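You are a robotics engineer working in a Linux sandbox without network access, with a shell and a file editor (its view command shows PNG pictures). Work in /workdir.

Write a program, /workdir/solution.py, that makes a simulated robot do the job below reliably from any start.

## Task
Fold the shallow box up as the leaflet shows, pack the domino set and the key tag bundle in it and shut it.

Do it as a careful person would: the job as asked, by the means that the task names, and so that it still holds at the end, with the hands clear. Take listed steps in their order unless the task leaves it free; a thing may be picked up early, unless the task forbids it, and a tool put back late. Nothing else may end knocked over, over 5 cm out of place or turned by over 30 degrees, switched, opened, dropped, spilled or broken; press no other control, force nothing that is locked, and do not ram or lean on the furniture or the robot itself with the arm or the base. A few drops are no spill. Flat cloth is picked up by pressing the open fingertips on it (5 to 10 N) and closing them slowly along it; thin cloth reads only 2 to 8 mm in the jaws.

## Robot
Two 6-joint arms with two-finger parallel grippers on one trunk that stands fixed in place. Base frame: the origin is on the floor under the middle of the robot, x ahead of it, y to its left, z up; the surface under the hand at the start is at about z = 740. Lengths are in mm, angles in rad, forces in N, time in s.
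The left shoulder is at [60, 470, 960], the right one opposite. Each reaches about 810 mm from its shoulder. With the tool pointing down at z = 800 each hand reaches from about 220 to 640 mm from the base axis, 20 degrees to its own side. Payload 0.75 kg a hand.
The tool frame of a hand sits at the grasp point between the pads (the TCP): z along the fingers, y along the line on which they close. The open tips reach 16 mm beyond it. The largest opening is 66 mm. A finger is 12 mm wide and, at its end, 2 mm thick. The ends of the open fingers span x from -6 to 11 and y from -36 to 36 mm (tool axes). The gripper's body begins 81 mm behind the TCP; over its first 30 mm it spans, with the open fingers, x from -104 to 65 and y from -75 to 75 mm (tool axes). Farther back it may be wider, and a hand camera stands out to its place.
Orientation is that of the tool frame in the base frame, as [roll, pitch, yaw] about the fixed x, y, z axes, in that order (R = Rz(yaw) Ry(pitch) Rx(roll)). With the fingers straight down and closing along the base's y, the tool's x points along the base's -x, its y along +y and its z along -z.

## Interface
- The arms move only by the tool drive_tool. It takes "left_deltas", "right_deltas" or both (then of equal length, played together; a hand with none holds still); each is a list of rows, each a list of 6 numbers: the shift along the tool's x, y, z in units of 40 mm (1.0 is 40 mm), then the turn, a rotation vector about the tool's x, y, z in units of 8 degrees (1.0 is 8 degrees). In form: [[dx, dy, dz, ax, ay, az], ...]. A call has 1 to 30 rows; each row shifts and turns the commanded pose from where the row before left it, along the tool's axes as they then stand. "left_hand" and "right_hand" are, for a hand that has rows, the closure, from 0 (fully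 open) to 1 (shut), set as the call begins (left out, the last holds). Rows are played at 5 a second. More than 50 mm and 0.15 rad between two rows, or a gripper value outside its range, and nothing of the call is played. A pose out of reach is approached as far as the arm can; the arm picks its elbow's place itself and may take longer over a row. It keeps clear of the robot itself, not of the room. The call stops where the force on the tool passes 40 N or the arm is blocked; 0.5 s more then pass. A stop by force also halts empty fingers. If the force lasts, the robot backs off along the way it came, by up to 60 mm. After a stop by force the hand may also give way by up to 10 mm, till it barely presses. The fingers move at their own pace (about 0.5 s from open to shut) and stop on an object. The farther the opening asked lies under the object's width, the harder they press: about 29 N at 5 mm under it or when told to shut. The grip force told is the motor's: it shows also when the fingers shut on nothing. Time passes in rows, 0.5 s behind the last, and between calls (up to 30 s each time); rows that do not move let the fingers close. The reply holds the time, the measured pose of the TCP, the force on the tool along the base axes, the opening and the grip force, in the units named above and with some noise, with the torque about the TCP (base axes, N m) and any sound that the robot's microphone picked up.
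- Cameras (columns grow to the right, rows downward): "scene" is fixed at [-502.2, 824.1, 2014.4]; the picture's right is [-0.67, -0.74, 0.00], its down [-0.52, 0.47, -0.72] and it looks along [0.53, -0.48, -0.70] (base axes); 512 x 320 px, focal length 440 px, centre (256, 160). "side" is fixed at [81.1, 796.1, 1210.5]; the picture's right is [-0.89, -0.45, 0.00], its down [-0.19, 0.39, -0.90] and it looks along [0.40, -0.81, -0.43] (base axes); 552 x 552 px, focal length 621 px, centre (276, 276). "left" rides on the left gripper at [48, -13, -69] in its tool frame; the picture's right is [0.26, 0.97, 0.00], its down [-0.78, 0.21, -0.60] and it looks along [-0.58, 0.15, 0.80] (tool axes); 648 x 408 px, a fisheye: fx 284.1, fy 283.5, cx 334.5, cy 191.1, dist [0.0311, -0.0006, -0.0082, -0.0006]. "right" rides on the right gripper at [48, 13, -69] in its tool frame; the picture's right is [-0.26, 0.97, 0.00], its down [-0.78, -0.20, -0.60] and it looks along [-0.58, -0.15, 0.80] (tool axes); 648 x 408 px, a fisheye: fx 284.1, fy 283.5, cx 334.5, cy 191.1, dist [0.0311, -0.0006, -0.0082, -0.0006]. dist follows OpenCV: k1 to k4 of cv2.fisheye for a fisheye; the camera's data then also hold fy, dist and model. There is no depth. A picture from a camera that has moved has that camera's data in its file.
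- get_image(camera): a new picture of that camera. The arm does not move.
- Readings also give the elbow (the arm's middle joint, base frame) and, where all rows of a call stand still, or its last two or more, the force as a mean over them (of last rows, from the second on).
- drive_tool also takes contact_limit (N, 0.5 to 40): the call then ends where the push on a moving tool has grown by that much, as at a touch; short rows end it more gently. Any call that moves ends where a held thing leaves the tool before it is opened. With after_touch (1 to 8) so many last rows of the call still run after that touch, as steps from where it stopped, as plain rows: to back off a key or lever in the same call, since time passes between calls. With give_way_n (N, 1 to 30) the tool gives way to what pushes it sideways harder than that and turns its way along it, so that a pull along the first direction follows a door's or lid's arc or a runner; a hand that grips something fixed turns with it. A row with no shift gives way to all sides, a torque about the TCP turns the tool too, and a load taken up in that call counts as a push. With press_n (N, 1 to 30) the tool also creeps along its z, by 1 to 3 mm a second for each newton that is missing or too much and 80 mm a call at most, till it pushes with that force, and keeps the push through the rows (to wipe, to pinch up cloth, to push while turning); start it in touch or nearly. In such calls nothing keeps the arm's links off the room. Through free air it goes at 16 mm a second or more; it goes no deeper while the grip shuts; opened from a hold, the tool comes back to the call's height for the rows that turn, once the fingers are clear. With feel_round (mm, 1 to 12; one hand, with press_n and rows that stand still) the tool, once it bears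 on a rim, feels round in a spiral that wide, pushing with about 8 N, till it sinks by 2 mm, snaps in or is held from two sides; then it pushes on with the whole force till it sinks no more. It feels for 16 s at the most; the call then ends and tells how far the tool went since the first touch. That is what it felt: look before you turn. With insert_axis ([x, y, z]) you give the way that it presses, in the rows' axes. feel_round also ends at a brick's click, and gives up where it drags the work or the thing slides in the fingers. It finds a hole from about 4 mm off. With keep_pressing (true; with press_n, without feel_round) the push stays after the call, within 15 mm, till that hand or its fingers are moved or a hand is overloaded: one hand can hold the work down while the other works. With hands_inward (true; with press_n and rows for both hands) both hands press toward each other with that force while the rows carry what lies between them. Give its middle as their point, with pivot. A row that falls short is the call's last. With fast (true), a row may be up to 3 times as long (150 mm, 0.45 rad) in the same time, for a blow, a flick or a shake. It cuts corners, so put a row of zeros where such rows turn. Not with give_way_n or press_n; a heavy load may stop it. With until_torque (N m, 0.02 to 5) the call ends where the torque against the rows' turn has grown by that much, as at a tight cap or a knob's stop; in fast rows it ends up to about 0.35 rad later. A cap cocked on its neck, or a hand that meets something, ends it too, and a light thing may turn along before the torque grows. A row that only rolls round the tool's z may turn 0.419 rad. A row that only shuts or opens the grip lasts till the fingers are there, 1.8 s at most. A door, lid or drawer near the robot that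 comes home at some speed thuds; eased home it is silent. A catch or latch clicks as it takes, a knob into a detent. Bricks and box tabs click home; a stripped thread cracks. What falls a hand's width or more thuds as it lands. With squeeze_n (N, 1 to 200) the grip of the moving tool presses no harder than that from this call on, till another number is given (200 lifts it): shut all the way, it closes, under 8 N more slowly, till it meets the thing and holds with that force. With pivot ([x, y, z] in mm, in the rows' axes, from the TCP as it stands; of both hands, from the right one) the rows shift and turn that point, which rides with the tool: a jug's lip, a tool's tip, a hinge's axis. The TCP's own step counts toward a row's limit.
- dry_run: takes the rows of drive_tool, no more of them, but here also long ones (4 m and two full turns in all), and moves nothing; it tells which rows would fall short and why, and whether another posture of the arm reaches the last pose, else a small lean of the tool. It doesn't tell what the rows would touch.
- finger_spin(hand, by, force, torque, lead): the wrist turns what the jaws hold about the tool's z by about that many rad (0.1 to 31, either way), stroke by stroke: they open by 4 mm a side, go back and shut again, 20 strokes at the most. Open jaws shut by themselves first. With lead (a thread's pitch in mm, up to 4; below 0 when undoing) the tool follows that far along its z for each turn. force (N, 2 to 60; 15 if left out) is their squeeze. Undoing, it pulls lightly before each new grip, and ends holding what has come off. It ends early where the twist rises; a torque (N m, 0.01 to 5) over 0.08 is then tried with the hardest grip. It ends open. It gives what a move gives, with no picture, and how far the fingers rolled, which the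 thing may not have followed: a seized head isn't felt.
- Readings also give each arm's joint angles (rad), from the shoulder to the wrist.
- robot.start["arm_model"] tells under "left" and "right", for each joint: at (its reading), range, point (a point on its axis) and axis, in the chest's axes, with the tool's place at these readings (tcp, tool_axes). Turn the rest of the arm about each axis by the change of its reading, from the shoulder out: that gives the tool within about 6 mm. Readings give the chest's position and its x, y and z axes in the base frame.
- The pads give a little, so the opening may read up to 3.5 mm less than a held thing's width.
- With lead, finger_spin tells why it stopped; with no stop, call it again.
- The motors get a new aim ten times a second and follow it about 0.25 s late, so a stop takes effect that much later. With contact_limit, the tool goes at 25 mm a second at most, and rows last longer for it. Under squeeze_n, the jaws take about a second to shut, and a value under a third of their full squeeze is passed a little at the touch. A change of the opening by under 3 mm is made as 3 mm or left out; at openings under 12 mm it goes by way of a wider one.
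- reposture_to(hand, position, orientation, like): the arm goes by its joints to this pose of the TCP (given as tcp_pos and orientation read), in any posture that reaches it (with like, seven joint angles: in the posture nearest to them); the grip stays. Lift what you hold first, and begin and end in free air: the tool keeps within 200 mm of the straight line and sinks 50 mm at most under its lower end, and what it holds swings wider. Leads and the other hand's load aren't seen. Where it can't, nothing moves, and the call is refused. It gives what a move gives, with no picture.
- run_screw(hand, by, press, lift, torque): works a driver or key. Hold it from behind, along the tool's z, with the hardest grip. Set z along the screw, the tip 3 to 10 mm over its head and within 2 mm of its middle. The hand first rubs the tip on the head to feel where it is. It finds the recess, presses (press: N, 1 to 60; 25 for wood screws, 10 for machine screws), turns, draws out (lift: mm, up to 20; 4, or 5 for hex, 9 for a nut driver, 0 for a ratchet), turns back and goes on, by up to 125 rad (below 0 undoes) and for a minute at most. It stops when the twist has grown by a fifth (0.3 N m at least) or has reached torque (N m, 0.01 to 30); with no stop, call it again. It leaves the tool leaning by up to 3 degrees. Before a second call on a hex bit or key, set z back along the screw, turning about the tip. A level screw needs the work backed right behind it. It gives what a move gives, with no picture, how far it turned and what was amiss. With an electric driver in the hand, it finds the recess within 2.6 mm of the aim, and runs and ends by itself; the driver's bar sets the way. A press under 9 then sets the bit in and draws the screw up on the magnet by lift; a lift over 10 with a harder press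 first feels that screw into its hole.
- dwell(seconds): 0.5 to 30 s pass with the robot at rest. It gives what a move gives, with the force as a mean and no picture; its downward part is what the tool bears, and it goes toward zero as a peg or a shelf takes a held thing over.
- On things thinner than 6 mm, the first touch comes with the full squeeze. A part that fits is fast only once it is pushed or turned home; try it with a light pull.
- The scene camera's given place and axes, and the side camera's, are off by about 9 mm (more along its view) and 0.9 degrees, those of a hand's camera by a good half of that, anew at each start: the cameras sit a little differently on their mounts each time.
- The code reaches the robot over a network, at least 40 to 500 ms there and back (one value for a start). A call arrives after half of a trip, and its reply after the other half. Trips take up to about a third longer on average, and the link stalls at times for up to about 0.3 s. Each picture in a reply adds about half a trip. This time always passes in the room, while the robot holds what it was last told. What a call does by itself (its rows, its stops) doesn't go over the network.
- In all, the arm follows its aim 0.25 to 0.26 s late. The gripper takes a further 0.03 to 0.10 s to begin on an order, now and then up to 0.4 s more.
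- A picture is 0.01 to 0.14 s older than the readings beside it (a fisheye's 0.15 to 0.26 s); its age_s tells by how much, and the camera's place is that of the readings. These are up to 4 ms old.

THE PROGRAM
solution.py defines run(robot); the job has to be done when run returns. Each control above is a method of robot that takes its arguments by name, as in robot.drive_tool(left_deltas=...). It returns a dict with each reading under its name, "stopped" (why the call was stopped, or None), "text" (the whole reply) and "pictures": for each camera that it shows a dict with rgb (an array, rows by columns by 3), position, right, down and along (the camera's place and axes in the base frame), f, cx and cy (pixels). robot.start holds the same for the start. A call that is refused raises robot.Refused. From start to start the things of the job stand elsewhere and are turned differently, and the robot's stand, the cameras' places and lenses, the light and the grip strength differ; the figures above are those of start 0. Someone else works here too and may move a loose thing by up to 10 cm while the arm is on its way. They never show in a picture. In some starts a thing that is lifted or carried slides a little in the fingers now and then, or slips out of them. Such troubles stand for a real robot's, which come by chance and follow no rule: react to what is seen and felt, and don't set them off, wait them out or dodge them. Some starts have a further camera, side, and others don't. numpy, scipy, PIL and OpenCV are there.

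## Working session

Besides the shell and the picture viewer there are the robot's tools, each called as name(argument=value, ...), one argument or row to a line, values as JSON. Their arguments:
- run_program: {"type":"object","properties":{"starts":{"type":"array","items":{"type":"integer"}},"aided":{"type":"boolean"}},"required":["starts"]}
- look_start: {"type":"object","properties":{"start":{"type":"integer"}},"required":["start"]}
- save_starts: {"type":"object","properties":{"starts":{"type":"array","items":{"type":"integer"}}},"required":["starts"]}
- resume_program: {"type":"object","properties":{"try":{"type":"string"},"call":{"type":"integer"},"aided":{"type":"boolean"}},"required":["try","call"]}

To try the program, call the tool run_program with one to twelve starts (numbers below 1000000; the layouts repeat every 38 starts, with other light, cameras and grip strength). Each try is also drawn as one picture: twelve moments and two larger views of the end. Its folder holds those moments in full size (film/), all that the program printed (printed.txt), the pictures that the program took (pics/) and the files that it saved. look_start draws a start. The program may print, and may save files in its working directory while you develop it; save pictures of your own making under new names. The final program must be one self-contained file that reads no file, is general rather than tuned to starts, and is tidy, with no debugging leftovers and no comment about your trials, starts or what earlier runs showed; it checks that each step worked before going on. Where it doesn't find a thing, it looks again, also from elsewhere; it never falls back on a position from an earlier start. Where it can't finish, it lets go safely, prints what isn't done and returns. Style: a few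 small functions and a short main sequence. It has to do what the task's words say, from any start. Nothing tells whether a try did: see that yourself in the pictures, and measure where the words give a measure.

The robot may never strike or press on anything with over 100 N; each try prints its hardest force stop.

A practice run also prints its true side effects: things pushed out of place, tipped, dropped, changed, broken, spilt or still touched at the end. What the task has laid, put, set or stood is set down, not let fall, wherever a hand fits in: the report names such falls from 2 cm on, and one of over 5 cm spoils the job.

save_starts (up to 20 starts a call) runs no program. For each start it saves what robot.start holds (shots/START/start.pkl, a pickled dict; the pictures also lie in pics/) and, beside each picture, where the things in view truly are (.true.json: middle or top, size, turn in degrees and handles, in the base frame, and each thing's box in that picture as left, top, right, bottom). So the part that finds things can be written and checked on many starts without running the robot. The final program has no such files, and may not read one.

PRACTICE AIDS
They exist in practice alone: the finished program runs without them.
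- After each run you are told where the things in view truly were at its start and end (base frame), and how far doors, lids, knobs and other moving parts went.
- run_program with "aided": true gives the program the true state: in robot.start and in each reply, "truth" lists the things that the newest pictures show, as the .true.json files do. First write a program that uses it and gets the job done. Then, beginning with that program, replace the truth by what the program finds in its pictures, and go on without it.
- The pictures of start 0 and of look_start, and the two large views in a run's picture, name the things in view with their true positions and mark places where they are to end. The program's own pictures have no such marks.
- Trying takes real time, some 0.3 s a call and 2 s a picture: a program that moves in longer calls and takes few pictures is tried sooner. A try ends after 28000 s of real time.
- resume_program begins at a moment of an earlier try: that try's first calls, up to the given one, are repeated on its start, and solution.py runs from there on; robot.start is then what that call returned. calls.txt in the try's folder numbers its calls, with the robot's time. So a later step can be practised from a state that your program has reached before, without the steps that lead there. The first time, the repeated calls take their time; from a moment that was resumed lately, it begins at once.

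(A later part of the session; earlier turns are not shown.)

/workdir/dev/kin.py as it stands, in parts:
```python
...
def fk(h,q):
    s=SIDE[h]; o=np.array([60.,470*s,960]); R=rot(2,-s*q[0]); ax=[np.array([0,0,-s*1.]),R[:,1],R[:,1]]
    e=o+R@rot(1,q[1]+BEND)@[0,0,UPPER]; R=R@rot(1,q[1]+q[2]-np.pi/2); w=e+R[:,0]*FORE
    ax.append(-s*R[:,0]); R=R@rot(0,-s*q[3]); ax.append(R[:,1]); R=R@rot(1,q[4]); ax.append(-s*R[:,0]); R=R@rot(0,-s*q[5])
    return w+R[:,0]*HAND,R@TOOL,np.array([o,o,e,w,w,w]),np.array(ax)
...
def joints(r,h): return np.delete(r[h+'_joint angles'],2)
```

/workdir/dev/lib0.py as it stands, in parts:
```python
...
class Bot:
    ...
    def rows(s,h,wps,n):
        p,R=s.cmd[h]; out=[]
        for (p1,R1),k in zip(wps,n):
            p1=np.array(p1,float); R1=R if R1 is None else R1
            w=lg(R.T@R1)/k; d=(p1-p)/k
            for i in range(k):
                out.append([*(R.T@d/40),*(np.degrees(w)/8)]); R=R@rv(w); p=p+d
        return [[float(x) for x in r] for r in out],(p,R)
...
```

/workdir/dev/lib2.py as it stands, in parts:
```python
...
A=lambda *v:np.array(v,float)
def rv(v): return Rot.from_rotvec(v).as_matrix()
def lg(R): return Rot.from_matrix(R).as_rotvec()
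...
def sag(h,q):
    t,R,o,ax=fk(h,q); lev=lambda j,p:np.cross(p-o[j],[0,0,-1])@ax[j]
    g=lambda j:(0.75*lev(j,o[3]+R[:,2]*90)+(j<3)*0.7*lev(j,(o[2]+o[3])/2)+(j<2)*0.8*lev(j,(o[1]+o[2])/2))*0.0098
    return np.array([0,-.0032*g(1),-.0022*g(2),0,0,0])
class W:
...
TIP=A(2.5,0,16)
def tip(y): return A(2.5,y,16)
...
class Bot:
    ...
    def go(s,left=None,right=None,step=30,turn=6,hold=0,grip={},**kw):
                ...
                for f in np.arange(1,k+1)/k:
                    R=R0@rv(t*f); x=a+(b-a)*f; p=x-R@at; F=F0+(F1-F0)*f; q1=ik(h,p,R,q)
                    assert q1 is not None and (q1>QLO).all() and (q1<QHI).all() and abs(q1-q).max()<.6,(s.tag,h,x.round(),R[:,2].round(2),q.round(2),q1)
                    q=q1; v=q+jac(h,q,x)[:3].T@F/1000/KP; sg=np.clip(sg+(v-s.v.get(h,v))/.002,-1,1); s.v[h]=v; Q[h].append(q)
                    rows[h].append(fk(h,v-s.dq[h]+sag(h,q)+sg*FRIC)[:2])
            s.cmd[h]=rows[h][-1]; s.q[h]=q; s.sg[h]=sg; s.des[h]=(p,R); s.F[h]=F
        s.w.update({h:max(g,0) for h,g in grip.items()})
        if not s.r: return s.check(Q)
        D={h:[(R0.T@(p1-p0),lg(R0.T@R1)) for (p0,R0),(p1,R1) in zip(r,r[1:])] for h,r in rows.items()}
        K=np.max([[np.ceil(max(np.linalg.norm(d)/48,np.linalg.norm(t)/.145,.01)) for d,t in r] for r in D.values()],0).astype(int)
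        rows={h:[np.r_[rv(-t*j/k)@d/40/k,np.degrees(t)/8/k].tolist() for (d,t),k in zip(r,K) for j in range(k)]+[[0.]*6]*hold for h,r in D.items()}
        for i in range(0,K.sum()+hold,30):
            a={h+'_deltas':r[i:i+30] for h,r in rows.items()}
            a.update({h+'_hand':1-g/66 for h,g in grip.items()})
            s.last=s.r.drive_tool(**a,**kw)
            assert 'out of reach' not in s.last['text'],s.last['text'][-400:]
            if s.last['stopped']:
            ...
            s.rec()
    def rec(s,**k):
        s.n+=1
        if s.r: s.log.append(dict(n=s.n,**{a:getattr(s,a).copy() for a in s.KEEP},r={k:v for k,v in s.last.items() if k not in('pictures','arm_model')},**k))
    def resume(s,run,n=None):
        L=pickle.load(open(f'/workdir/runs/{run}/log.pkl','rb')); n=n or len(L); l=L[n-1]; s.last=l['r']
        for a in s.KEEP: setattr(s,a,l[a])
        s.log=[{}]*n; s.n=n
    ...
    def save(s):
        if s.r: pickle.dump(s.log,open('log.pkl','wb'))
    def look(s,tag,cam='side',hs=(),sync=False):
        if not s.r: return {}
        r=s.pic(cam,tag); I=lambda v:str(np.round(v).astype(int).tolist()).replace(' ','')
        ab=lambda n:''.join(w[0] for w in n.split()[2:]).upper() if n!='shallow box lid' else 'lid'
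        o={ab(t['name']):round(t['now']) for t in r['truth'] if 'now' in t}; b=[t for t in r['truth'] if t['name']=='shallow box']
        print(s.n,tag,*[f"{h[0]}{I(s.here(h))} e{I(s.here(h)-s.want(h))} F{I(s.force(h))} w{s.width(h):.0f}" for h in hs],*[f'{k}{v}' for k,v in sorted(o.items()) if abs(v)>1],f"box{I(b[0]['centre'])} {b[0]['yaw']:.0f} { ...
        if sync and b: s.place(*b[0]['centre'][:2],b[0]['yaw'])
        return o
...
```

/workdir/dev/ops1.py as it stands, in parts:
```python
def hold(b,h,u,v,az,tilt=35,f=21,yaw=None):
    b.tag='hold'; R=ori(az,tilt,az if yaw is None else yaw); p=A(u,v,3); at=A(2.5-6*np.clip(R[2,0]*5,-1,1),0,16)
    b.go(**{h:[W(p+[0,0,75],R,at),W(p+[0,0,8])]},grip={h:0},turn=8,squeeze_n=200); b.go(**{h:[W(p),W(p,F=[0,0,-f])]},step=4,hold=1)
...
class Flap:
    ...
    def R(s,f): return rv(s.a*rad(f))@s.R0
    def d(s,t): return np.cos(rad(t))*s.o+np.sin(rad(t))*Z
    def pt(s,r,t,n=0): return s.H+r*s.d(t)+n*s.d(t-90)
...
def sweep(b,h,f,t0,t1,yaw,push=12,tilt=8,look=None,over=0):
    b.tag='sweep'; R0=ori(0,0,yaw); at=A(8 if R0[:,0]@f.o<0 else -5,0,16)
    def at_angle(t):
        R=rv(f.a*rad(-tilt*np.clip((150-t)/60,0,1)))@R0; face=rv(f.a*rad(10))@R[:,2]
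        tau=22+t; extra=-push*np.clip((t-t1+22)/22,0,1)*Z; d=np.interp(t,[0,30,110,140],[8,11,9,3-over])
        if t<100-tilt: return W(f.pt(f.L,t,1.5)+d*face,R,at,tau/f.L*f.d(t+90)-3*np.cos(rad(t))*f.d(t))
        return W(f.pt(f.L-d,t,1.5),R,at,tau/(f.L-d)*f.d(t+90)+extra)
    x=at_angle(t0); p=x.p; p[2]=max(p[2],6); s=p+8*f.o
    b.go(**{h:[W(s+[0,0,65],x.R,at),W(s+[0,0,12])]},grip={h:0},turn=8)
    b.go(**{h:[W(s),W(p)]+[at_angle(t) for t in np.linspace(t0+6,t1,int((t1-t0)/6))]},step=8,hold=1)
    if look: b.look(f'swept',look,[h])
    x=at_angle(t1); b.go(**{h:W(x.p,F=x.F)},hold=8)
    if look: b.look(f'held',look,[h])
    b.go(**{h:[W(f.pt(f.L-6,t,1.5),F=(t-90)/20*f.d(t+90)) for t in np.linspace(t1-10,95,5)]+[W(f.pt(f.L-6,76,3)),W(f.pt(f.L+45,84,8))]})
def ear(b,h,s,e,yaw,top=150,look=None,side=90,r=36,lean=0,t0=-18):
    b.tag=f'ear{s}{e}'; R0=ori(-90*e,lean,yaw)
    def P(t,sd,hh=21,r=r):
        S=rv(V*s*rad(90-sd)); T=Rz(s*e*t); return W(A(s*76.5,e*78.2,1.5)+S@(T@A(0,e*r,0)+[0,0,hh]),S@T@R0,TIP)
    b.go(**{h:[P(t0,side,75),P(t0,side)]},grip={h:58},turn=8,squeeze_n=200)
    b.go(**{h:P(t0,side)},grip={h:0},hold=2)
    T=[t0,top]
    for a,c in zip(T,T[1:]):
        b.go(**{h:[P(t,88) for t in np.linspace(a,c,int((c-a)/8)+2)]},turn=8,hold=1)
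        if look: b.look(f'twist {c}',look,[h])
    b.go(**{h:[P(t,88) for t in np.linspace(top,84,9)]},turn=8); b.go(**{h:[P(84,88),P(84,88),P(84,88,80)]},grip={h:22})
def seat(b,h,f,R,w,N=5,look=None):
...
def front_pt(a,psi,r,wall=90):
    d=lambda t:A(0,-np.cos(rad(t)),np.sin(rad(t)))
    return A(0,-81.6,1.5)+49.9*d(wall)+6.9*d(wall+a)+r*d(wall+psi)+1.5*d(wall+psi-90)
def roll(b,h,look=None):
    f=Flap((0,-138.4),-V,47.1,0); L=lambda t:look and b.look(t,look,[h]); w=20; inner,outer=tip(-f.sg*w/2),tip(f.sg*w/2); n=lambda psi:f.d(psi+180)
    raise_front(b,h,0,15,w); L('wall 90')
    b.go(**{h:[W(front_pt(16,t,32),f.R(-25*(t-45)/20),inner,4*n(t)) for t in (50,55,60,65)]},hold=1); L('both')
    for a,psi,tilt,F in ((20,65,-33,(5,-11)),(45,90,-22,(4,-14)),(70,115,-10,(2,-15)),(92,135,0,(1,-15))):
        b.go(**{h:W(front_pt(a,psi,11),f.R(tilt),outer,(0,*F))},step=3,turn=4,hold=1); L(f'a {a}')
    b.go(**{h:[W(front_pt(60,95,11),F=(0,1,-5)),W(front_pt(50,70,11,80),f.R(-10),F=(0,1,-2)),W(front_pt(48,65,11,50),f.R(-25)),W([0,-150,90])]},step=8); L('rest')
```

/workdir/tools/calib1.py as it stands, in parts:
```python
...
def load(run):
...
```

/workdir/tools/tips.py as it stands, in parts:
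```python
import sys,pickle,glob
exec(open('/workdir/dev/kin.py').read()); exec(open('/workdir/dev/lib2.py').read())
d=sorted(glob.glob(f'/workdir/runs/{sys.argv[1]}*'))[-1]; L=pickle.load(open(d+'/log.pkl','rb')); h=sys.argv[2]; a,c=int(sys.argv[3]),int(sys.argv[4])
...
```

resume_program(
  try="039_start0",
  call=70,
  aided=true,
)

```text
start 0: the program ran to its end; ended at 321 s after 38 calls; force stops 0; side effects: flat box is still touched; picture: runs/044_start0/film.png
truly, at the start (base frame, mm): shallow box middle [425.0, 19.0, 741.0], turned -1.0 degrees; domino set middle [440.0, -317.0, 753.0], turned -164.0 degrees; shallow box inside top [425.0, 21.0, 743.0], turned -1.0 degrees; key tag bundle middle [505.0, 373.0, 752.0], turned 163.0 degrees; shallow box left front ear middle [321.0, -86.0, 741.0], turned to -0.0 degrees (shut 90.0, open 0.0); shallow box front wall middle [423.0, -87.0, 741.0], turned to -0.0 degrees (shut 90.0, open 0.0); shallow box wall top middle [422.0, -116.0, 741.0], turned to -0.0 degrees (shut 90.0, open 0.0); shallow box inner wall middle [421.0, -144.0, 741.0], turned to 0.0 degrees (shut 90.0, open 0.0); shallow box left side middle [323.0, 22.0, 741.0], turned to -0.0 degrees (shut 90.0, open 0.0); shallow box right front ear middle [524.0, -90.0, 741.0], turned to -0.0 degrees (shut 90.0, open 0.0); shallow box left back ear middle [326.0, 128.0, 741.0], turned to 0.0 degrees (shut 90.0, open 0.0); shallow box right side middle [527.0, 17.0, 741.0], turned to -0.0 degrees (shut 90.0, open 0.0); shallow box back wall middle [427.0, 126.0, 741.0], turned to -0.0 degrees (shut 90.0, open 0.0); shallow box left lid wing middle [339.0, 233.0, 741.0], turned to 0.0 degrees (shut 90.0, open 0.0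); shallow box lid middle [430.0, 228.0, 741.0], turned to 0.0 degrees (shut 90.0, open 0.0); shallow box right back ear middle [529.0, 123.0, 741.0], turned to 0.0 degrees (shut 90.0, open 0.0)
truly, at the end (base frame, mm): shallow box middle [398.0, -73.0, 741.0], turned -3.0 degrees; domino set middle [440.0, -317.0, 753.0], turned -164.0 degrees; shallow box inside top [398.0, -72.0, 743.0], turned -3.0 degrees; key tag bundle middle [505.0, 373.0, 752.0], turned 163.0 degrees; shallow box back wall middle [402.0, 33.0, 742.0], turned to 0.0 degrees (shut 90.0, open 0.0); shallow box right front ear middle [487.0, -176.0, 769.0], turned to -45.2 degrees (shut 90.0, open 0.0); shallow box right side middle [471.0, -77.0, 767.0], turned to 96.5 degrees (shut 90.0, open 0.0); shallow box right back ear middle [495.0, 20.0, 769.0], turned to -45.3 degrees (shut 90.0, open 0.0); shallow box left back ear middle [302.0, 37.0, 749.0], turned to 0.0 degrees (shut 90.0, open 0.0); shallow box left side middle [297.0, -69.0, 749.0], turned to 18.4 degrees (shut 90.0, open 0.0); shallow box front wall middle [393.0, -180.0, 742.0], turned to 0.0 degrees (shut 90.0, open 0.0); shallow box lid middle [407.0, 135.0, 742.0], turned to -0.0 degrees (shut 90.0, open 0.0); shallow box wall top middle [392.0, -208.0, 742.0], turned to 0.4 degrees (shut 90.0, open 0.0); shallow box inner wall middle [390.0, -236.0, 748.0], turned to 14.8 degrees (shut 90.0, open 0.0); shallow box right lid wing middle [497.0, 134.0, 747.0], turned to 17.8 degrees (shut 90.0, open 0.0); shallow box left lid wing middle [317.0, 142.0, 748.0], turned to 19.8 degrees (shut 90.0, open 0.0)
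truly, parts that move: shallow box left front ear turns from 90 (shut) to 0 (open) degrees: -0 at the start, -0 to 0.3 on the way, 0.3 at the end; shallow box front wall turns from 90 (shut) to 0 (open) degrees: -0 at the start, -0 to 0.1 on the way, 0 at the end; shallow box wall top turns from 90 (shut) to 0 (open) degrees: -0 at the start, -0 to 0.5 on the way, 0.4 at the end; shallow box inner wall turns from 90 (shut) to 0 (open) degrees: 0 at the start, 0 to 14.8 on the way, 14.8 at the end; shallow box left side turns from 90 (shut) to 0 (open) degrees: -0 at the start, -0 to 18.4 on the way, 18.4 at the end; shallow box right front ear turns from 90 (shut) to 0 (open) degrees: -0 at the start, -78.9 to -0 on the way, -45.2 at the end; shallow box left back ear turns from 90 (shut) to 0 (open) degrees: 0 at the start, 0 to 0 on the way, 0 at the end; shallow box right side turns from 90 (shut) to 0 (open) degrees: -0 at the start, -0 to 161.2 on the way, 96.5 at the end
held 158 [('right side', 161.2), ('right back ear', -78.9)]
rest 161 [('right side', 96.6), ('right back ear', -45.3)]
30 s later 193 [('right side', 96.5), ('right back ear', -45.3)]
held 198 [('right side', 161.1), ('right back ear', -78.9)]
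rest 202 [('right side', 96.6), ('right back ear', -45.3)]
held 207 [('right side', 160.9), ('right back ear', -78.8)]
rest 210 [('right side', 96.6), ('right back ear', -45.3)]
held 216 [('right side', 161.1), ('right back ear', -78.9)]
rest 219 [('right side', 96.6), ('right back ear', -45.3)]
held 286 [('right side', 161.1), ('right back ear', -78.9)]
rest 289 [('right side', 96.6), ('right back ear', -45.3)]
30 s later 321 [('right side', 96.5), ('right back ear', -45.3)]
```

```bash
cd /workdir
python - <<'E'
s=open('dev/lib2.py').read()
s=s.replace("    def rec(s,**k):","    def wait(s,t):\n        if s.r: s.last=s.r.dwell(seconds=t); s.rec()\n    def rec(s,**k):")
s=s.replace("            s.rec()\n    def wait","            s.rec()\n            for l in s.last['text'].split('\\n'):\n                if 'sound' in l or 'click' in l: print('   SOUND',s.n,l[:150])\n    def wait")
open('dev/lib2.py','w').write(s)
s=open('dev/ops1.py').read()
s=s.replace("b.go(**{h:W(x.p,F=x.F)},hold=8)","b.wait(10)")
s=s.replace("        if look: b.look(f'twist {c}',look,[h])","        b.wait(8)\n        if look: b.look(f'twist {c}',look,[h])")
s=s.replace("    b.go(**{h:[W(front_pt(60,95,11)","    b.wait(8); L('held'); b.go(**{h:[W(front_pt(60,95,11)")
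s+='''
def tuck(b,h,look=None):
    b.tag='tuck'; f=Flap((0,-81.6),-V,49.9,0); L=lambda t:look and b.look(t,look,[h]); inner,outer=lambda w:tip(-f.sg*w/2),lambda w:tip(f.sg*w/2)
    p=f.pt(40,40,5); b.go(**{h:[W(p+[0,-55,65],f.R(-40),outer(66)),W(p)]},grip={h:66},turn=8,squeeze_n=200)
    b.go(**{h:[W(f.pt(40,t,1.5),F=max(0,t-50)/10*f.d(t+90)) for t in range(45,91,9)]},hold=1); L('wall')
    p=f.pt(40,90,1.5)
    for w,tilt,z in ((55,-40,41),(45,-32,41),(41,-14,38),(37,0,36),(30,0,28),(21,0,22),(13,0,19)):
        b.go(**{h:W([0,-83.1,z],f.R(tilt),outer(w),(0,2,-3))},grip={h:w},turn=4,step=5,hold=1)
        if w<45: L(f'w {w}')
    b.go(**{h:W([0,-78.5,19],None,TIP)},grip={h:0},hold=2); L('pinch')
    b.go(**{h:[W([0,-78.5,19]),W([0,-78.5,19]),W([0,-78,100])]},grip={h:40}); L('rest')
'''
open('dev/ops1.py','w').write(s)
E
cat > dev/e29.py <<'E'
def run(robot):
    b=Bot(robot); b.resume('035_start0',64)
    try:
        hold(b,'left',0,64,-90,40,yaw=0)
        for s in (1,-1):
            sweep(b,'right',Flap((76.5*s,-58),s*U,49.8,90),18,163,0,tilt=0 if s>0 else 8)
        b.look('rest',sync=True)
        ear(b,'right',1,-1,90,152,side=94,t0=-25); ear(b,'right',-1,-1,-90,152,side=94,t0=-25); b.look('rest',sync=True)
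        roll(b,'right','side'); tuck(b,'right','side')
    finally: b.save()
if __name__=='__main__': run(None)
E
cat dev/kin.py dev/lib2.py dev/ops1.py dev/e29.py > solution.py && python solution.py
```

```text
! sweep {'r joint': (0.14, array([0.6, 1.1, 0.7, 0, 1.3, 0.6]))}
! sweep {'r joint': (0.13, array([0.6, 1.1, 0.7, 0, 1.3, 0.6]))}
! sweep {'r plate': (5.0, 'fish')}
! sweep {'r plate': (4.0, 'fish')}
! ear-1-1 {'r joint': (0.1, array([0.9, 0.4, 2, -0, 0.7, 3]))}
```

resume_program(
  try="035_start0",
  call=64,
  aided=true,
)

```text
start 0: the program ran to its end; ended at 262 s after 53 calls; force stops 0; side effects: flat box is still touched; flat box front is still touched; flat box inner is still touched; picture: runs/045_start0/film.png
truly, at the start (base frame, mm): shallow box middle [425.0, 19.0, 741.0], turned -1.0 degrees; domino set middle [440.0, -317.0, 753.0], turned -164.0 degrees; shallow box inside top [425.0, 21.0, 743.0], turned -1.0 degrees; key tag bundle middle [505.0, 373.0, 752.0], turned 163.0 degrees; shallow box left front ear middle [321.0, -86.0, 741.0], turned to -0.0 degrees (shut 90.0, open 0.0); shallow box front wall middle [423.0, -87.0, 741.0], turned to -0.0 degrees (shut 90.0, open 0.0); shallow box wall top middle [422.0, -116.0, 741.0], turned to -0.0 degrees (shut 90.0, open 0.0); shallow box inner wall middle [421.0, -144.0, 741.0], turned to 0.0 degrees (shut 90.0, open 0.0); shallow box left side middle [323.0, 22.0, 741.0], turned to -0.0 degrees (shut 90.0, open 0.0); shallow box right front ear middle [524.0, -90.0, 741.0], turned to -0.0 degrees (shut 90.0, open 0.0); shallow box left back ear middle [326.0, 128.0, 741.0], turned to 0.0 degrees (shut 90.0, open 0.0); shallow box right side middle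 [527.0, 17.0, 741.0], turned to -0.0 degrees (shut 90.0, open 0.0); shallow box back wall middle [427.0, 126.0, 741.0], turned to -0.0 degrees (shut 90.0, open 0.0); shallow box left lid wing middle [339.0, 233.0, 741.0], turned to 0.0 degrees (shut 90.0, open 0.0); shallow box lid middle [430.0, 228.0, 741.0], turned to 0.0 degrees (shut 90.0, open 0.0); shallow box right back ear middle [529.0, 123.0, 741.0], turned to 0.0 degrees (shut 90.0, open 0.0)
truly, at the end (base frame, mm): shallow box middle [401.0, -71.0, 741.0], turned -1.0 degrees; domino set middle [440.0, -317.0, 753.0], turned -164.0 degrees; shallow box inside top [401.0, -70.0, 743.0], turned -1.0 degrees; key tag bundle middle [505.0, 373.0, 752.0], turned 163.0 degrees; shallow box wall top middle [400.0, -149.0, 791.0], turned to 96.2 degrees (shut 90.0, open 0.0); shallow box inner wall middle [400.0, -130.0, 771.0], turned to 44.8 degrees (shut 90.0, open 0.0); shallow box front wall middle [400.0, -153.0, 767.0], turned to 90.3 degrees (shut 90.0, open 0.0); shallow box back wall middle [404.0, 36.0, 742.0], turned to 0.0 degrees (shut 90.0, open 0.0); shallow box left front ear middle [352.0, -148.0, 767.0], turned to 89.8 degrees (shut 90.0, open 0.0); shallow box left back ear middle [307.0, 29.0, 766.0], turned to -44.9 degrees (shut 90.0, open 0.0); shallow box right back ear middle [500.0, 25.0, 766.0], turned to -44.9 degrees (shut 90.0, open 0.0); shallow box left side middle [325.0, -69.0, 767.0], turned to 90.0 degrees (shut 90.0, open 0.0); shallow box right side middle [478.0, -73.0, 767.0], turned to 90.0 degrees (shut 90.0, open 0.0); shallow box lid middle [406.0, 137.0, 742.0], turned to -0.0 degrees (shut 90.0, open 0.0); shallow box left lid wing middle [316.0, 142.0, 748.0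], turned to 19.8 degrees (shut 90.0, open 0.0); shallow box right lid wing middle [497.0, 138.0, 747.0], turned to 17.8 degrees (shut 90.0, open 0.0)
truly, parts that move: shallow box left front ear turns from 90 (shut) to 0 (open) degrees: -0 at the start, -78.9 to 146.2 on the way, 89.8 at the end; shallow box front wall turns from 90 (shut) to 0 (open) degrees: -0 at the start, -0 to 90.5 on the way, 90.3 at the end; shallow box wall top turns from 90 (shut) to 0 (open) degrees: -0 at the start, -0 to 96.2 on the way, 96.2 at the end; shallow box inner wall turns from 90 (shut) to 0 (open) degrees: 0 at the start, 0 to 53.8 on the way, 44.8 at the end; shallow box left side turns from 90 (shut) to 0 (open) degrees: -0 at the start, -0 to 161.4 on the way, 90 at the end; shallow box right front ear turns from 90 (shut) to 0 (open) degrees: -0 at the start, -78.9 to 147.6 on the way, 89.8 at the end; shallow box left back ear turns from 90 (shut) to 0 (open) degrees: 0 at the start, -78.9 to 0 on the way, -44.9 at the end; shallow box right side turns from 90 (shut) to 0 (open) degrees: -0 at the start, -0 to 161.2 on the way, 90 at the end
75 rest IW15 LBE-45 LFE-45 LLW20 LS96 RBE-45 RLW18 RS96 box[401,-73,741] -2 0
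88 rest IW15 LBE-45 LFE83 LLW20 LS87 RBE-45 RFE85 RS87 box[400,-72,741] -2 0
93 wall 90 r[1,-60,85] e[1,1,1] F[-1,-4,1] w20 FW90 IW31 LBE-45 LFE90 LLW20 LS86 RBE-45 RFE90 RS87 WT10 box[400,-72,741] -2 0
95 both r[1,-50,75] e[1,1,2] F[2,-1,2] w20 FW90 IW43 LBE-45 LFE90 LLW20 LS86 RBE-45 RFE90 RS87 WT19 box[400,-72,741] -2 0
97 a 20 r[1,-66,63] e[1,3,-1] F[4,-3,10] w20 FW90 IW43 LBE-45 LFE90 LLW20 LS86 RBE-45 RFE90 RS87 WT28 box[400,-72,741] -2 0
99 a 45 r[1,-64,55] e[1,2,-3] F[3,0,8] w19 FW90 IW41 LBE-45 LFE91 LLW20 LS87 RBE-45 RFE90 RS88 WT62 box[400,-72,741] -2 0
101 a 70 r[-5,-62,44] e[-5,3,-7] F[0,1,6] w20 FW87 IW38 LBE-45 LFE89 LLW20 LS89 RBE-45 RFE89 RS89 WT90 box[400,-72,741] -2 0
103 a 92 r[-6,-61,38] e[-6,4,-7] F[-1,0,7] w20 FW88 IW54 LBE-45 LFE90 LLW20 LS89 RBE-45 RFE90 RS89 WT89 box[400,-72,741] -2 0
105 held r[-6,-62,37] e[-6,4,-8] F[0,1,5] w20 FW88 IW51 LBE-45 LFE90 LLW20 LS90 RBE-45 RFE90 RS90 WT94 box[400,-72,741] -2 0
107 rest r[3,-150,91] e[3,0,1] F[2,1,-1] w20 FW40 IW24 LBE-45 LFE87 LLW20 LS90 RBE-45 RFE88 RS90 WT44 box[400,-72,741] -2 0
110 wall r[1,-83,43] e[1,0,2] F[-4,-7,6] w66 FW90 IW24 LBE-45 LFE91 LLW20 LS90 RBE-45 RFE91 RS90 WT44 box[400,-72,741] -2 0
114 w 41 r[0,-82,38] e[0,1,0] F[-2,-3,3] w41 FW90 IW32 LBE-45 LFE90 LLW20 LS89 RBE-45 RFE90 RS90 WT71 box[401,-71,741] -1 0
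116 w 37 r[0,-82,36] e[0,1,0] F[-3,-4,2] w38 FW90 IW37 LBE-45 LFE90 LLW20 LS89 RBE-45 RFE90 RS90 WT83 box[401,-71,741] -1 0
STOP 116 tuck stopped in row 3 (right hand): the held thing left the tool; the commanded pose is now the
```

```bash
cd /workdir
python - <<'E'
import pickle
L=pickle.load(open('runs/045_start0/log.pkl','rb'))
print(L[-1]['r']['text']); print(L[-1]['r'].keys())
for run in ('039','036','022'):
    L=pickle.load(open(f'runs/{run}_start0/log.pkl','rb'))
    print([l['r']['stopped'] for l in L if l and 'r' in l and l['r'].get('stopped')][-1:])
E
tail -3 runs/045_start0/calls.txt | cut -c1-400
```

```text
t: 261.7
left_tcp_pos: [405.8, 1.5, 757.6]
left_orientation: [-2.454, -0.01, 3.138]
left_force: [-1.0, 2.7, 4.8]
left_ft_torque: [-0.01, 0.05, -0.06]
left_width: 0.0
left_grip_force: 23.0
left_joint angles: [0.777, 0.852, 0.0, 1.454, 1.023, 0.571, -0.038]
left_elbow: [248.9, 284.0, 1113.1]
right_tcp_pos: [400.1, -143.8, 783.5]
right_orientation: [-3.122, -0.007, 3.07]
right_force: [-0.2, -0.9, 0.1]
right_ft_torque: [0.1, -0.08, -0.01]
right_width: 28.6
right_grip_force: 2.0
right_joint angles: [0.768, 0.667, 0.0, 1.532, -0.009, 0.963, 0.843]
right_elbow: [227.1, -308.8, 1158.9]
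right joints allow a turn about the tool's z of: [2.094, -3.84]
chest position: [-0.2, 0.2, 960.0]
chest axes: [[1.0, 0.0, 0.0001], [0.0, 1.0, -0.0001], [-0.0001, 0.0001, 1.0]]
stopped in row 3 (right hand): the held thing left the tool; the commanded pose is now the measured one
dict_keys(['stopped', 'text', 't', 'left_tcp_pos', 'left_orientation', 'left_force', 'left_ft_torque', 'left_width', 'left_grip_force', 'left_joint angles', 'left_elbow', 'right_tcp_pos', 'right_orientation', 'right_force', 'right_ft_torque', 'right_width', 'right_grip_force', 'right_joint angles', 'right_elbow', "right joints allow a turn about the tool's z of", 'chest position', 'chest axes', 'stopped in row 3 (right hand)', 'truth'])
['stopped in row 3 (right hand): the force on the tool passed its limit at 47 N (the readings are from after the stop); the commanded pose is now the measured one']
['stopped in row 4 (right hand): the force on the tool passed its limit at 44 N (the readings are from after the stop); the commanded pose is now the measured one']
['stopped in row 6 (right hand): the arm was blocked (hand on something outside); the commanded pose is now the measured one']
115 259.5 s drive_tool
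116 259.7 s get_image
117 261.7 s drive_tool
```

```bash
cd /workdir && python - <<'E'
s=open('dev/lib2.py').read()
old=s[s.index("        D={h:[(R0.T@(p1-p0)"):s.index("    def wait(s,t):")]
new='''        path={h:r[1:]+[r[-1]]*hold for h,r in rows.items()}; at={h:r[0] for h,r in rows.items()}
        while len(path[h]):
            D={h:[(R0.T@(p1-p0),lg(R0.T@R1)) for (p0,R0),(p1,R1) in zip([at[h]]+r,r)] for h,r in path.items()}
            K=np.max([[np.ceil(max(np.linalg.norm(d)/48,np.linalg.norm(t)/.145,.01)) for d,t in r] for r in D.values()],0).astype(int); n=(K.cumsum()<=30).sum()
            a={h+'_deltas':[np.r_[rv(-t*j/k)@d/40/k,np.degrees(t)/8/k].tolist() for (d,t),k in zip(r[:n],K) for j in range(k)] for h,r in D.items()}
            s.last=s.r.drive_tool(**a,**{h+'_hand':1-g/66 for h,g in grip.items()},**kw); stop=s.last['stopped']; s.rec()
            assert 'out of reach' not in s.last['text'],s.last['text'][-400:]
            for l in s.last['text'].split('\\n'):
                if 'sound' in l or 'click' in l: print('   SOUND',s.n,l[:150])
            if stop:
                print('STOP',s.n,s.tag,stop[:90])
                if 'left the tool' not in stop: raise SystemExit
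                n=(K.cumsum()<int(stop.split()[3])).sum(); path={g:path.get(g,[s.cmd[g]]*len(path[h]))[n:] for g in s.cmd}
                at={g:(A(*s.last[g+'_tcp_pos']),Rot.from_euler('xyz',s.last[g+'_orientation']).as_matrix()) for g in s.cmd}
            else: at={h:r[n-1] for h,r in path.items()}; path={h:r[n:] for h,r in path.items()}
'''
s=s.replace(old,new); open('dev/lib2.py','w').write(s)
s=open('dev/ops1.py').read()
s=s.replace("P(t,88)","P(t,91)").replace("P(84,88)","P(90,91)").replace("P(84,88,80)","P(90,91,80)").replace("np.linspace(top,84,9)","np.linspace(top,90,9)")
s=s.replace("b.go(**{h:[W(front_pt(60,95,11),F=(0,1,-5)),W(front_pt(50,70,11,80),f.R(-10),F=(0,1,-2)),W(front_pt(48,65,11,50),f.R(-25)),W([0,-150,90])]},step=8)","b.go(**{h:[W(front_pt(60,95,11)),W([0,-85,110])]},step=12)")
s=s.replace("(45,90,-22,(4,-14)),(70,115,-10,(2,-15)),(92,135,0,(1,-15))","(45,90,-22,(4,-11)),(70,115,-10,(2,-9)),(92,132,0,(1,-7))")
open('dev/ops1.py','w').write(s)
E
cat > dev/e25.py <<'E'
def run(robot):
    b=Bot(robot); b.resume('045_start0',88)
    try:
        roll(b,'right'); b.look('rest',sync=True); tuck(b,'right','side')
    finally: b.save()
if __name__=='__main__': run(None)
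E
cat dev/kin.py dev/lib2.py dev/ops1.py dev/e25.py > solution.py && python solution.py
```

```text
(no output)
```

resume_program(
  try="045_start0",
  call=88,
  aided=true,
)

```text
start 0: the program ran to its end; ended at 265 s after 31 calls; force stops 0; side effects: flat box is still touched; picture: runs/046_start0/film.png
truly, at the start (base frame, mm): shallow box middle [425.0, 19.0, 741.0], turned -1.0 degrees; domino set middle [440.0, -317.0, 753.0], turned -164.0 degrees; shallow box inside top [425.0, 21.0, 743.0], turned -1.0 degrees; key tag bundle middle [505.0, 373.0, 752.0], turned 163.0 degrees; shallow box left front ear middle [321.0, -86.0, 741.0], turned to -0.0 degrees (shut 90.0, open 0.0); shallow box front wall middle [423.0, -87.0, 741.0], turned to -0.0 degrees (shut 90.0, open 0.0); shallow box wall top middle [422.0, -116.0, 741.0], turned to -0.0 degrees (shut 90.0, open 0.0); shallow box inner wall middle [421.0, -144.0, 741.0], turned to 0.0 degrees (shut 90.0, open 0.0); shallow box left side middle [323.0, 22.0, 741.0], turned to -0.0 degrees (shut 90.0, open 0.0); shallow box right front ear middle [524.0, -90.0, 741.0], turned to -0.0 degrees (shut 90.0, open 0.0); shallow box left back ear middle [326.0, 128.0, 741.0], turned to 0.0 degrees (shut 90.0, open 0.0); shallow box right side middle [527.0, 17.0, 741.0], turned to -0.0 degrees (shut 90.0, open 0.0); shallow box back wall middle [427.0, 126.0, 741.0], turned to -0.0 degrees (shut 90.0, open 0.0); shallow box left lid wing middle [339.0, 233.0, 741.0], turned to 0.0 degrees (shut 90.0, open 0.0); shallow box lid middle [430.0, 228.0, 741.0], turned to 0.0 degrees (shut 90.0, open 0.0); shallow box right back ear middle [529.0, 123.0, 741.0], turned to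 0.0 degrees (shut 90.0, open 0.0)
truly, at the end (base frame, mm): shallow box middle [401.0, -71.0, 741.0], turned -1.0 degrees; domino set middle [440.0, -317.0, 753.0], turned -164.0 degrees; shallow box inside top [401.0, -69.0, 743.0], turned -1.0 degrees; key tag bundle middle [505.0, 373.0, 752.0], turned 163.0 degrees; shallow box back wall middle [404.0, 36.0, 741.0], turned to 0.0 degrees (shut 90.0, open 0.0); shallow box inner wall middle [399.0, -162.0, 803.0], turned to 33.1 degrees (shut 90.0, open 0.0); shallow box wall top middle [399.0, -182.0, 784.0], turned to 56.4 degrees (shut 90.0, open 0.0); shallow box front wall middle [399.0, -168.0, 761.0], turned to 52.1 degrees (shut 90.0, open 0.0); shallow box left back ear middle [307.0, 29.0, 766.0], turned to -44.9 degrees (shut 90.0, open 0.0); shallow box right back ear middle [500.0, 25.0, 766.0], turned to -44.9 degrees (shut 90.0, open 0.0); shallow box right front ear middle [447.0, -151.0, 766.0], turned to 87.6 degrees (shut 90.0, open 0.0); shallow box left front ear middle [352.0, -149.0, 767.0], turned to 87.4 degrees (shut 90.0, open 0.0); shallow box left side middle [325.0, -69.0, 767.0], turned to 90.0 degrees (shut 90.0, open 0.0); shallow box right side middle [478.0, -73.0, 767.0], turned to 90.0 degrees (shut 90.0, open 0.0); shallow box lid middle [406.0, 137.0, 742.0], turned to -0.0 degrees (shut 90.0, open 0.0); shallow box left lid wing middle [316.0, 142.0, 748.0], turned to 19.8 degrees (shut 90.0, open 0.0)
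truly, parts that move: shallow box left front ear turns from 90 (shut) to 0 (open) degrees: -0 at the start, -78.9 to 146.2 on the way, 87.4 at the end; shallow box front wall turns from 90 (shut) to 0 (open) degrees: -0 at the start, -0 to 90.5 on the way, 52.1 at the end; shallow box wall top turns from 90 (shut) to 0 (open) degrees: -0 at the start, -0 to 98 on the way, 56.4 at the end; shallow box inner wall turns from 90 (shut) to 0 (open) degrees: 0 at the start, 0 to 66.9 on the way, 33.1 at the end; shallow box left side turns from 90 (shut) to 0 (open) degrees: -0 at the start, -0 to 161.4 on the way, 90 at the end; shallow box right front ear turns from 90 (shut) to 0 (open) degrees: -0 at the start, -78.9 to 147.6 on the way, 87.6 at the end; shallow box left back ear turns from 90 (shut) to 0 (open) degrees: 0 at the start, -78.9 to 0 on the way, -44.9 at the end; shallow box right side turns from 90 (shut) to 0 (open) degrees: -0 at the start, -0 to 161.2 on the way, 90 at the end
100 rest FW52 IW22 LBE-45 LFE87 LLW20 LS90 RBE-45 RFE88 RS90 WT54 box[400,-72,741] -2 0
103 wall r[1,-83,43] e[1,0,1] F[-3,-7,3] w66 FW90 IW22 LBE-45 LFE91 LLW20 LS90 RBE-45 RFE91 RS90 WT54 box[400,-72,741] -2 0
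107 w 41 r[0,-82,38] e[0,1,0] F[-2,-3,3] w41 FW90 IW27 LBE-45 LFE90 LLW20 LS90 RBE-45 RFE90 RS90 WT75 box[401,-71,741] -1 0
109 w 37 r[0,-81,36] e[0,2,0] F[-1,-4,2] w38 FW90 IW31 LBE-45 LFE90 LLW20 LS90 RBE-45 RFE90 RS90 WT89 box[401,-71,741] -1 0
111 w 30 r[1,-81,30] e[1,2,2] F[-1,-2,6] w30 FW90 IW39 LBE-45 LFE90 LLW20 LS90 RBE-45 RFE90 RS90 WT96 box[401,-71,741] -1 0
113 w 21 r[2,-81,26] e[2,2,4] F[0,-1,8] w22 FW90 IW56 LBE-45 LFE90 LLW20 LS90 RBE-45 RFE90 RS90 WT98 box[401,-71,741] -1 0
115 w 13 r[3,-79,26] e[3,4,7] F[1,-3,15] w18 FW89 IW63 LBE-45 LFE90 LLW20 LS90 RBE-45 RFE90 RS90 WT96 box[401,-71,741] -1 0
117 pinch r[3,-74,25] e[3,5,6] F[1,4,1] w18 FW89 IW67 LBE-45 LFE90 LLW20 LS90 RBE-45 RFE90 RS90 WT94 box[401,-71,741] -1 0
119 rest r[2,-78,99] e[2,0,-1] F[0,0,-1] w40 FW52 IW33 LBE-45 LFE87 LLW20 LS90 RBE-45 RFE88 RS90 WT56 box[401,-71,741] -1 0
```

```bash
cd /workdir
python - <<'E'
s=open('dev/ops1.py').read()
old=s[s.index("    for w,tilt,z in ((55,-40,41)"):]
new='''    for w,tilt,z,F in ((55,-40,41,0),(45,-32,41,0),(42,-14,37,-2),(38,0,32,-2),(32,0,24,-2),(26,0,18,0),(19,0,21,3),(12,0,24,4)):
        b.go(**{h:W([0,-83.1,z],f.R(tilt),outer(w),(0,1,F))},grip={h:w},turn=4,step=5,hold=1)
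        if w<33: L(f'w {w}')
    b.go(**{h:W([0,-78.5,24],None,TIP)},grip={h:0},hold=2); L('pinch')
    b.go(**{h:W([0,-78.5,20],F=-10*Z)},hold=2); L('down')
    b.go(**{h:[W([0,-78.5,22]),W([0,-78.5,22]),W([0,-78,100])]},grip={h:40}); L('rest')
'''
s=s.replace(old,new); open('dev/ops1.py','w').write(s)
E
cat > dev/e25.py <<'E'
def run(robot):
    b=Bot(robot); b.resume('046_start0',100)
    try:
        tuck(b,'right','side')
    finally: b.save()
if __name__=='__main__': run(None)
E
cat dev/kin.py dev/lib2.py dev/ops1.py dev/e25.py > solution.py && python solution.py
```

```text
(no output)
```

resume_program(
  try="046_start0",
  call=100,
  aided=true,
)

```text
start 0: the program ran to its end; ended at 269 s after 22 calls; force stops 0; side effects: flat box is still touched; picture: runs/047_start0/film.png
truly, at the start (base frame, mm): shallow box middle [425.0, 19.0, 741.0], turned -1.0 degrees; domino set middle [440.0, -317.0, 753.0], turned -164.0 degrees; shallow box inside top [425.0, 21.0, 743.0], turned -1.0 degrees; key tag bundle middle [505.0, 373.0, 752.0], turned 163.0 degrees; shallow box left front ear middle [321.0, -86.0, 741.0], turned to -0.0 degrees (shut 90.0, open 0.0); shallow box front wall middle [423.0, -87.0, 741.0], turned to -0.0 degrees (shut 90.0, open 0.0); shallow box wall top middle [422.0, -116.0, 741.0], turned to -0.0 degrees (shut 90.0, open 0.0); shallow box inner wall middle [421.0, -144.0, 741.0], turned to 0.0 degrees (shut 90.0, open 0.0); shallow box left side middle [323.0, 22.0, 741.0], turned to -0.0 degrees (shut 90.0, open 0.0); shallow box right front ear middle [524.0, -90.0, 741.0], turned to -0.0 degrees (shut 90.0, open 0.0); shallow box left back ear middle [326.0, 128.0, 741.0], turned to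 0.0 degrees (shut 90.0, open 0.0); shallow box right side middle [527.0, 17.0, 741.0], turned to -0.0 degrees (shut 90.0, open 0.0); shallow box back wall middle [427.0, 126.0, 741.0], turned to -0.0 degrees (shut 90.0, open 0.0); shallow box left lid wing middle [339.0, 233.0, 741.0], turned to 0.0 degrees (shut 90.0, open 0.0); shallow box lid middle [430.0, 228.0, 741.0], turned to 0.0 degrees (shut 90.0, open 0.0); shallow box right back ear middle [529.0, 123.0, 741.0], turned to 0.0 degrees (shut 90.0, open 0.0)
truly, at the end (base frame, mm): shallow box middle [402.0, -72.0, 741.0], turned -2.0 degrees; domino set middle [440.0, -317.0, 753.0], turned -164.0 degrees; shallow box inside top [402.0, -70.0, 743.0], turned -2.0 degrees; key tag bundle middle [505.0, 373.0, 752.0], turned 163.0 degrees; shallow box back wall middle [405.0, 35.0, 742.0], turned to 0.0 degrees (shut 90.0, open 0.0); shallow box inner wall middle [399.0, -161.0, 801.0], turned to 39.1 degrees (shut 90.0, open 0.0); shallow box wall top middle [399.0, -183.0, 784.0], turned to 56.7 degrees (shut 90.0, open 0.0); shallow box left back ear middle [308.0, 29.0, 766.0], turned to -44.9 degrees (shut 90.0, open 0.0); shallow box right back ear middle [501.0, 24.0, 766.0], turned to -44.9 degrees (shut 90.0, open 0.0); shallow box left side middle [325.0, -70.0, 767.0], turned to 90.0 degrees (shut 90.0, open 0.0); shallow box right side middle [478.0, -74.0, 767.0], turned to 90.0 degrees (shut 90.0, open 0.0); shallow box front wall middle [399.0, -169.0, 761.0], turned to 52.1 degrees (shut 90.0, open 0.0); shallow box right front ear middle [447.0, -152.0, 767.0], turned to 87.6 degrees (shut 90.0, open 0.0); shallow box left front ear middle [352.0, -150.0, 767.0], turned to 87.4 degrees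 (shut 90.0, open 0.0); shallow box lid middle [408.0, 136.0, 742.0], turned to -0.0 degrees (shut 90.0, open 0.0); shallow box left lid wing middle [318.0, 142.0, 748.0], turned to 19.8 degrees (shut 90.0, open 0.0)
truly, parts that move: shallow box left front ear turns from 90 (shut) to 0 (open) degrees: -0 at the start, -0 to 92.4 on the way, 87.4 at the end; shallow box front wall turns from 90 (shut) to 0 (open) degrees: -0 at the start, -0 to 90.5 on the way, 52.1 at the end; shallow box wall top turns from 90 (shut) to 0 (open) degrees: -0 at the start, -0 to 97 on the way, 56.7 at the end; shallow box inner wall turns from 90 (shut) to 0 (open) degrees: 0 at the start, 0 to 72.8 on the way, 39.1 at the end; shallow box left side turns from 90 (shut) to 0 (open) degrees: -0 at the start, -0 to 90 on the way, 90 at the end; shallow box right front ear turns from 90 (shut) to 0 (open) degrees: -0 at the start, -0 to 90.3 on the way, 87.6 at the end; shallow box left back ear turns from 90 (shut) to 0 (open) degrees: 0 at the start, -45 to 0 on the way, -44.9 at the end; shallow box right side turns from 90 (shut) to 0 (open) degrees: -0 at the start, -0 to 90 on the way, 90 at the end
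103 wall r[1,-81,43] e[1,2,2] F[-3,-7,4] w66 FW90 IW22 LBE-45 LFE90 LLW20 LS90 RBE-45 RFE90 RS90 WT54 box[400,-72,741] -2 0
STOP 108 tuck stopped in row 3 (right hand): the held thing left the tool; the commanded pose is now the
110 w 32 r[2,-81,27] e[2,2,3] F[0,0,1] w31 FW90 IW41 LBE-45 LFE90 LLW20 LS90 RBE-45 RFE90 RS90 WT97 box[401,-72,741] -1 0
112 w 26 r[4,-81,24] e[4,2,6] F[2,0,2] w26 FW90 IW52 LBE-45 LFE90 LLW20 LS90 RBE-45 RFE90 RS90 WT96 box[402,-71,741] -1 0
114 w 19 r[4,-80,27] e[4,3,6] F[2,1,-5] w20 FW89 IW62 LBE-45 LFE90 LLW20 LS90 RBE-45 RFE90 RS90 WT97 box[403,-71,743] -1 1
116 w 12 r[4,-77,32] e[4,6,8] F[4,3,-5] w17 BW3 FW89 IW71 LBE-45 LFE90 LLW20 LS90 RBE-45 RFE90 RS90 WT90 box[403,-71,746] -1 3
118 pinch r[4,-71,31] e[4,7,7] F[3,5,0] w17 BW2 FW89 IW72 LBE-45 LFE90 LLW20 LS90 RBE-45 RFE90 RS90 WT90 box[403,-71,745] -1 2
120 down r[3,-73,25] e[3,5,5] F[2,4,6] w17 FW89 IW73 LBE-45 LFE90 LLW20 LS90 RBE-45 RFE90 RS90 WT90 box[402,-72,741] -2 0
122 rest r[4,-75,108] e[4,3,8] F[1,1,-1] w40 FW52 IW39 LBE-45 LFE87 LLW20 LS90 RBE-45 RFE88 RS90 WT57 box[402,-72,741] -2 0
```

```bash
cd /workdir
python - <<'E'
s=open('dev/ops1.py').read()
old=s[s.index("    for w,tilt,z,F in ((55,-40,41,0)"):]
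new='''    for w,tilt,z,F in ((55,-40,41,0),(45,-32,41,0),(42,-14,37,-2),(38,0,32,-2),(33,0,20,-4),(33,0,5,-3)):
        b.go(**{h:W([0,-83.1,z],f.R(tilt),outer(w),(0,1,F))},grip={h:w},turn=4,step=5,hold=1)
        if w<35: L(f'w {w}')
    b.go(**{h:W([0,-78.5,5],None,TIP)},grip={h:0},step=6,hold=3); L('pinch')
    b.go(**{h:W([0,-78.5,5],F=-4*Z)},grip={h:11},hold=3); L('ease')
    b.go(**{h:[W([0,-78.5,6]),W([0,-78.5,6]),W([0,-78,100])]},grip={h:40}); L('rest')
'''
s=s.replace(old,new); open('dev/ops1.py','w').write(s)
s=open('dev/lib2.py').read()
s=s.replace("at={g:(A(*s.last[g+'_tcp_pos']),Rot.from_euler('xyz',s.last[g+'_orientation']).as_matrix()) for g in s.cmd}","at={g:fk(g,joints(s.last,g)+sag(g,s.q[g]))[:2] for g in s.cmd}")
open('dev/lib2.py','w').write(s)
E
cat dev/kin.py dev/lib2.py dev/ops1.py dev/e25.py > solution.py && python solution.py
```

```text
(no output)
```

resume_program(
  try="046_start0",
  call=100,
  aided=true,
)

```text
start 0: the program ran to its end; ended at 267 s after 18 calls; force stops 0; side effects: flat box is still touched; picture: runs/048_start0/film.png
truly, at the start (base frame, mm): shallow box middle [425.0, 19.0, 741.0], turned -1.0 degrees; domino set middle [440.0, -317.0, 753.0], turned -164.0 degrees; shallow box inside top [425.0, 21.0, 743.0], turned -1.0 degrees; key tag bundle middle [505.0, 373.0, 752.0], turned 163.0 degrees; shallow box left front ear middle [321.0, -86.0, 741.0], turned to -0.0 degrees (shut 90.0, open 0.0); shallow box front wall middle [423.0, -87.0, 741.0], turned to -0.0 degrees (shut 90.0, open 0.0); shallow box wall top middle [422.0, -116.0, 741.0], turned to -0.0 degrees (shut 90.0, open 0.0); shallow box inner wall middle [421.0, -144.0, 741.0], turned to 0.0 degrees (shut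 90.0, open 0.0); shallow box left side middle [323.0, 22.0, 741.0], turned to -0.0 degrees (shut 90.0, open 0.0); shallow box right front ear middle [524.0, -90.0, 741.0], turned to -0.0 degrees (shut 90.0, open 0.0); shallow box left back ear middle [326.0, 128.0, 741.0], turned to 0.0 degrees (shut 90.0, open 0.0); shallow box right side middle [527.0, 17.0, 741.0], turned to -0.0 degrees (shut 90.0, open 0.0); shallow box back wall middle [427.0, 126.0, 741.0], turned to -0.0 degrees (shut 90.0, open 0.0); shallow box left lid wing middle [339.0, 233.0, 741.0], turned to 0.0 degrees (shut 90.0, open 0.0); shallow box lid middle [430.0, 228.0, 741.0], turned to 0.0 degrees (shut 90.0, open 0.0); shallow box right back ear middle [529.0, 123.0, 741.0], turned to 0.0 degrees (shut 90.0, open 0.0)
truly, at the end (base frame, mm): shallow box middle [401.0, -72.0, 741.0], turned -2.0 degrees; domino set middle [440.0, -317.0, 753.0], turned -164.0 degrees; shallow box inside top [401.0, -70.0, 743.0], turned -2.0 degrees; key tag bundle middle [505.0, 373.0, 752.0], turned 163.0 degrees; shallow box back wall middle [404.0, 35.0, 741.0], turned to 0.1 degrees (shut 90.0, open 0.0); shallow box wall top middle [399.0, -150.0, 793.0], turned to 69.6 degrees (shut 90.0, open 0.0); shallow box inner wall middle [399.0, -146.0, 769.0], turned to 108.6 degrees (shut 90.0, open 0.0); shallow box front wall middle [399.0, -153.0, 767.0], turned to 89.8 degrees (shut 90.0, open 0.0); shallow box right front ear middle [446.0, -151.0, 767.0], turned to 89.6 degrees (shut 90.0, open 0.0); shallow box left front ear middle [352.0, -149.0, 767.0], turned to 89.6 degrees (shut 90.0, open 0.0); shallow box left back ear middle [308.0, 29.0, 766.0], turned to -44.9 degrees (shut 90.0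, open 0.0); shallow box right back ear middle [500.0, 24.0, 766.0], turned to -44.9 degrees (shut 90.0, open 0.0); shallow box left side middle [325.0, -70.0, 767.0], turned to 90.0 degrees (shut 90.0, open 0.0); shallow box right side middle [478.0, -74.0, 767.0], turned to 90.0 degrees (shut 90.0, open 0.0); shallow box lid middle [407.0, 136.0, 742.0], turned to -0.1 degrees (shut 90.0, open 0.0); shallow box left lid wing middle [317.0, 142.0, 748.0], turned to 19.8 degrees (shut 90.0, open 0.0)
truly, parts that move: shallow box left front ear turns from 90 (shut) to 0 (open) degrees: -0 at the start, -0 to 90.2 on the way, 89.6 at the end; shallow box front wall turns from 90 (shut) to 0 (open) degrees: -0 at the start, -0 to 90.5 on the way, 89.8 at the end; shallow box wall top turns from 90 (shut) to 0 (open) degrees: -0 at the start, -0 to 97.8 on the way, 69.6 at the end; shallow box inner wall turns from 90 (shut) to 0 (open) degrees: 0 at the start, 0 to 109.5 on the way, 108.6 at the end; shallow box left side turns from 90 (shut) to 0 (open) degrees: -0 at the start, -0 to 90 on the way, 90 at the end; shallow box right front ear turns from 90 (shut) to 0 (open) degrees: -0 at the start, -0 to 90.3 on the way, 89.6 at the end; shallow box left back ear turns from 90 (shut) to 0 (open) degrees: 0 at the start, -44.9 to 0 on the way, -44.9 at the end; shallow box right side turns from 90 (shut) to 0 (open) degrees: -0 at the start, -0 to 90 on the way, 90 at the end
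103 wall r[1,-81,43] e[1,2,2] F[-3,-7,4] w66 FW90 IW22 LBE-45 LFE90 LLW20 LS90 RBE-45 RFE90 RS90 WT54 box[400,-72,741] -2 0
STOP 108 tuck stopped in row 3 (right hand): the held thing left the tool; the commanded pose is now the
110 w 33 r[1,-82,18] e[1,1,-2] F[0,1,5] w32 FW90 IW48 LBE-45 LFE90 LLW20 LS90 RBE-45 RFE90 RS90 WT98 box[401,-72,741] -1 0
112 w 33 r[0,-83,4] e[0,0,-1] F[1,0,4] w32 FW90 IW54 LBE-45 LFE90 LLW20 LS90 RBE-45 RFE90 RS90 WT98 box[401,-72,741] -1 0
114 pinch r[-1,-77,4] e[-1,1,-1] F[0,2,-5] w8 FW90 IW110 LBE-45 LFE90 LLW20 LS90 RBE-45 RFE90 RS90 WT71 box[401,-72,741] -2 0
116 ease r[-1,-77,3] e[-1,2,-2] F[0,2,8] w12 FW90 IW109 LBE-45 LFE90 LLW20 LS90 RBE-45 RFE90 RS90 WT70 box[401,-72,741] -2 0
118 rest r[0,-82,97] e[0,-4,-3] F[0,0,-2] w40 FW90 IW109 LBE-45 LFE90 LLW20 LS90 RBE-45 RFE90 RS90 WT70 box[401,-72,741] -2 0
```

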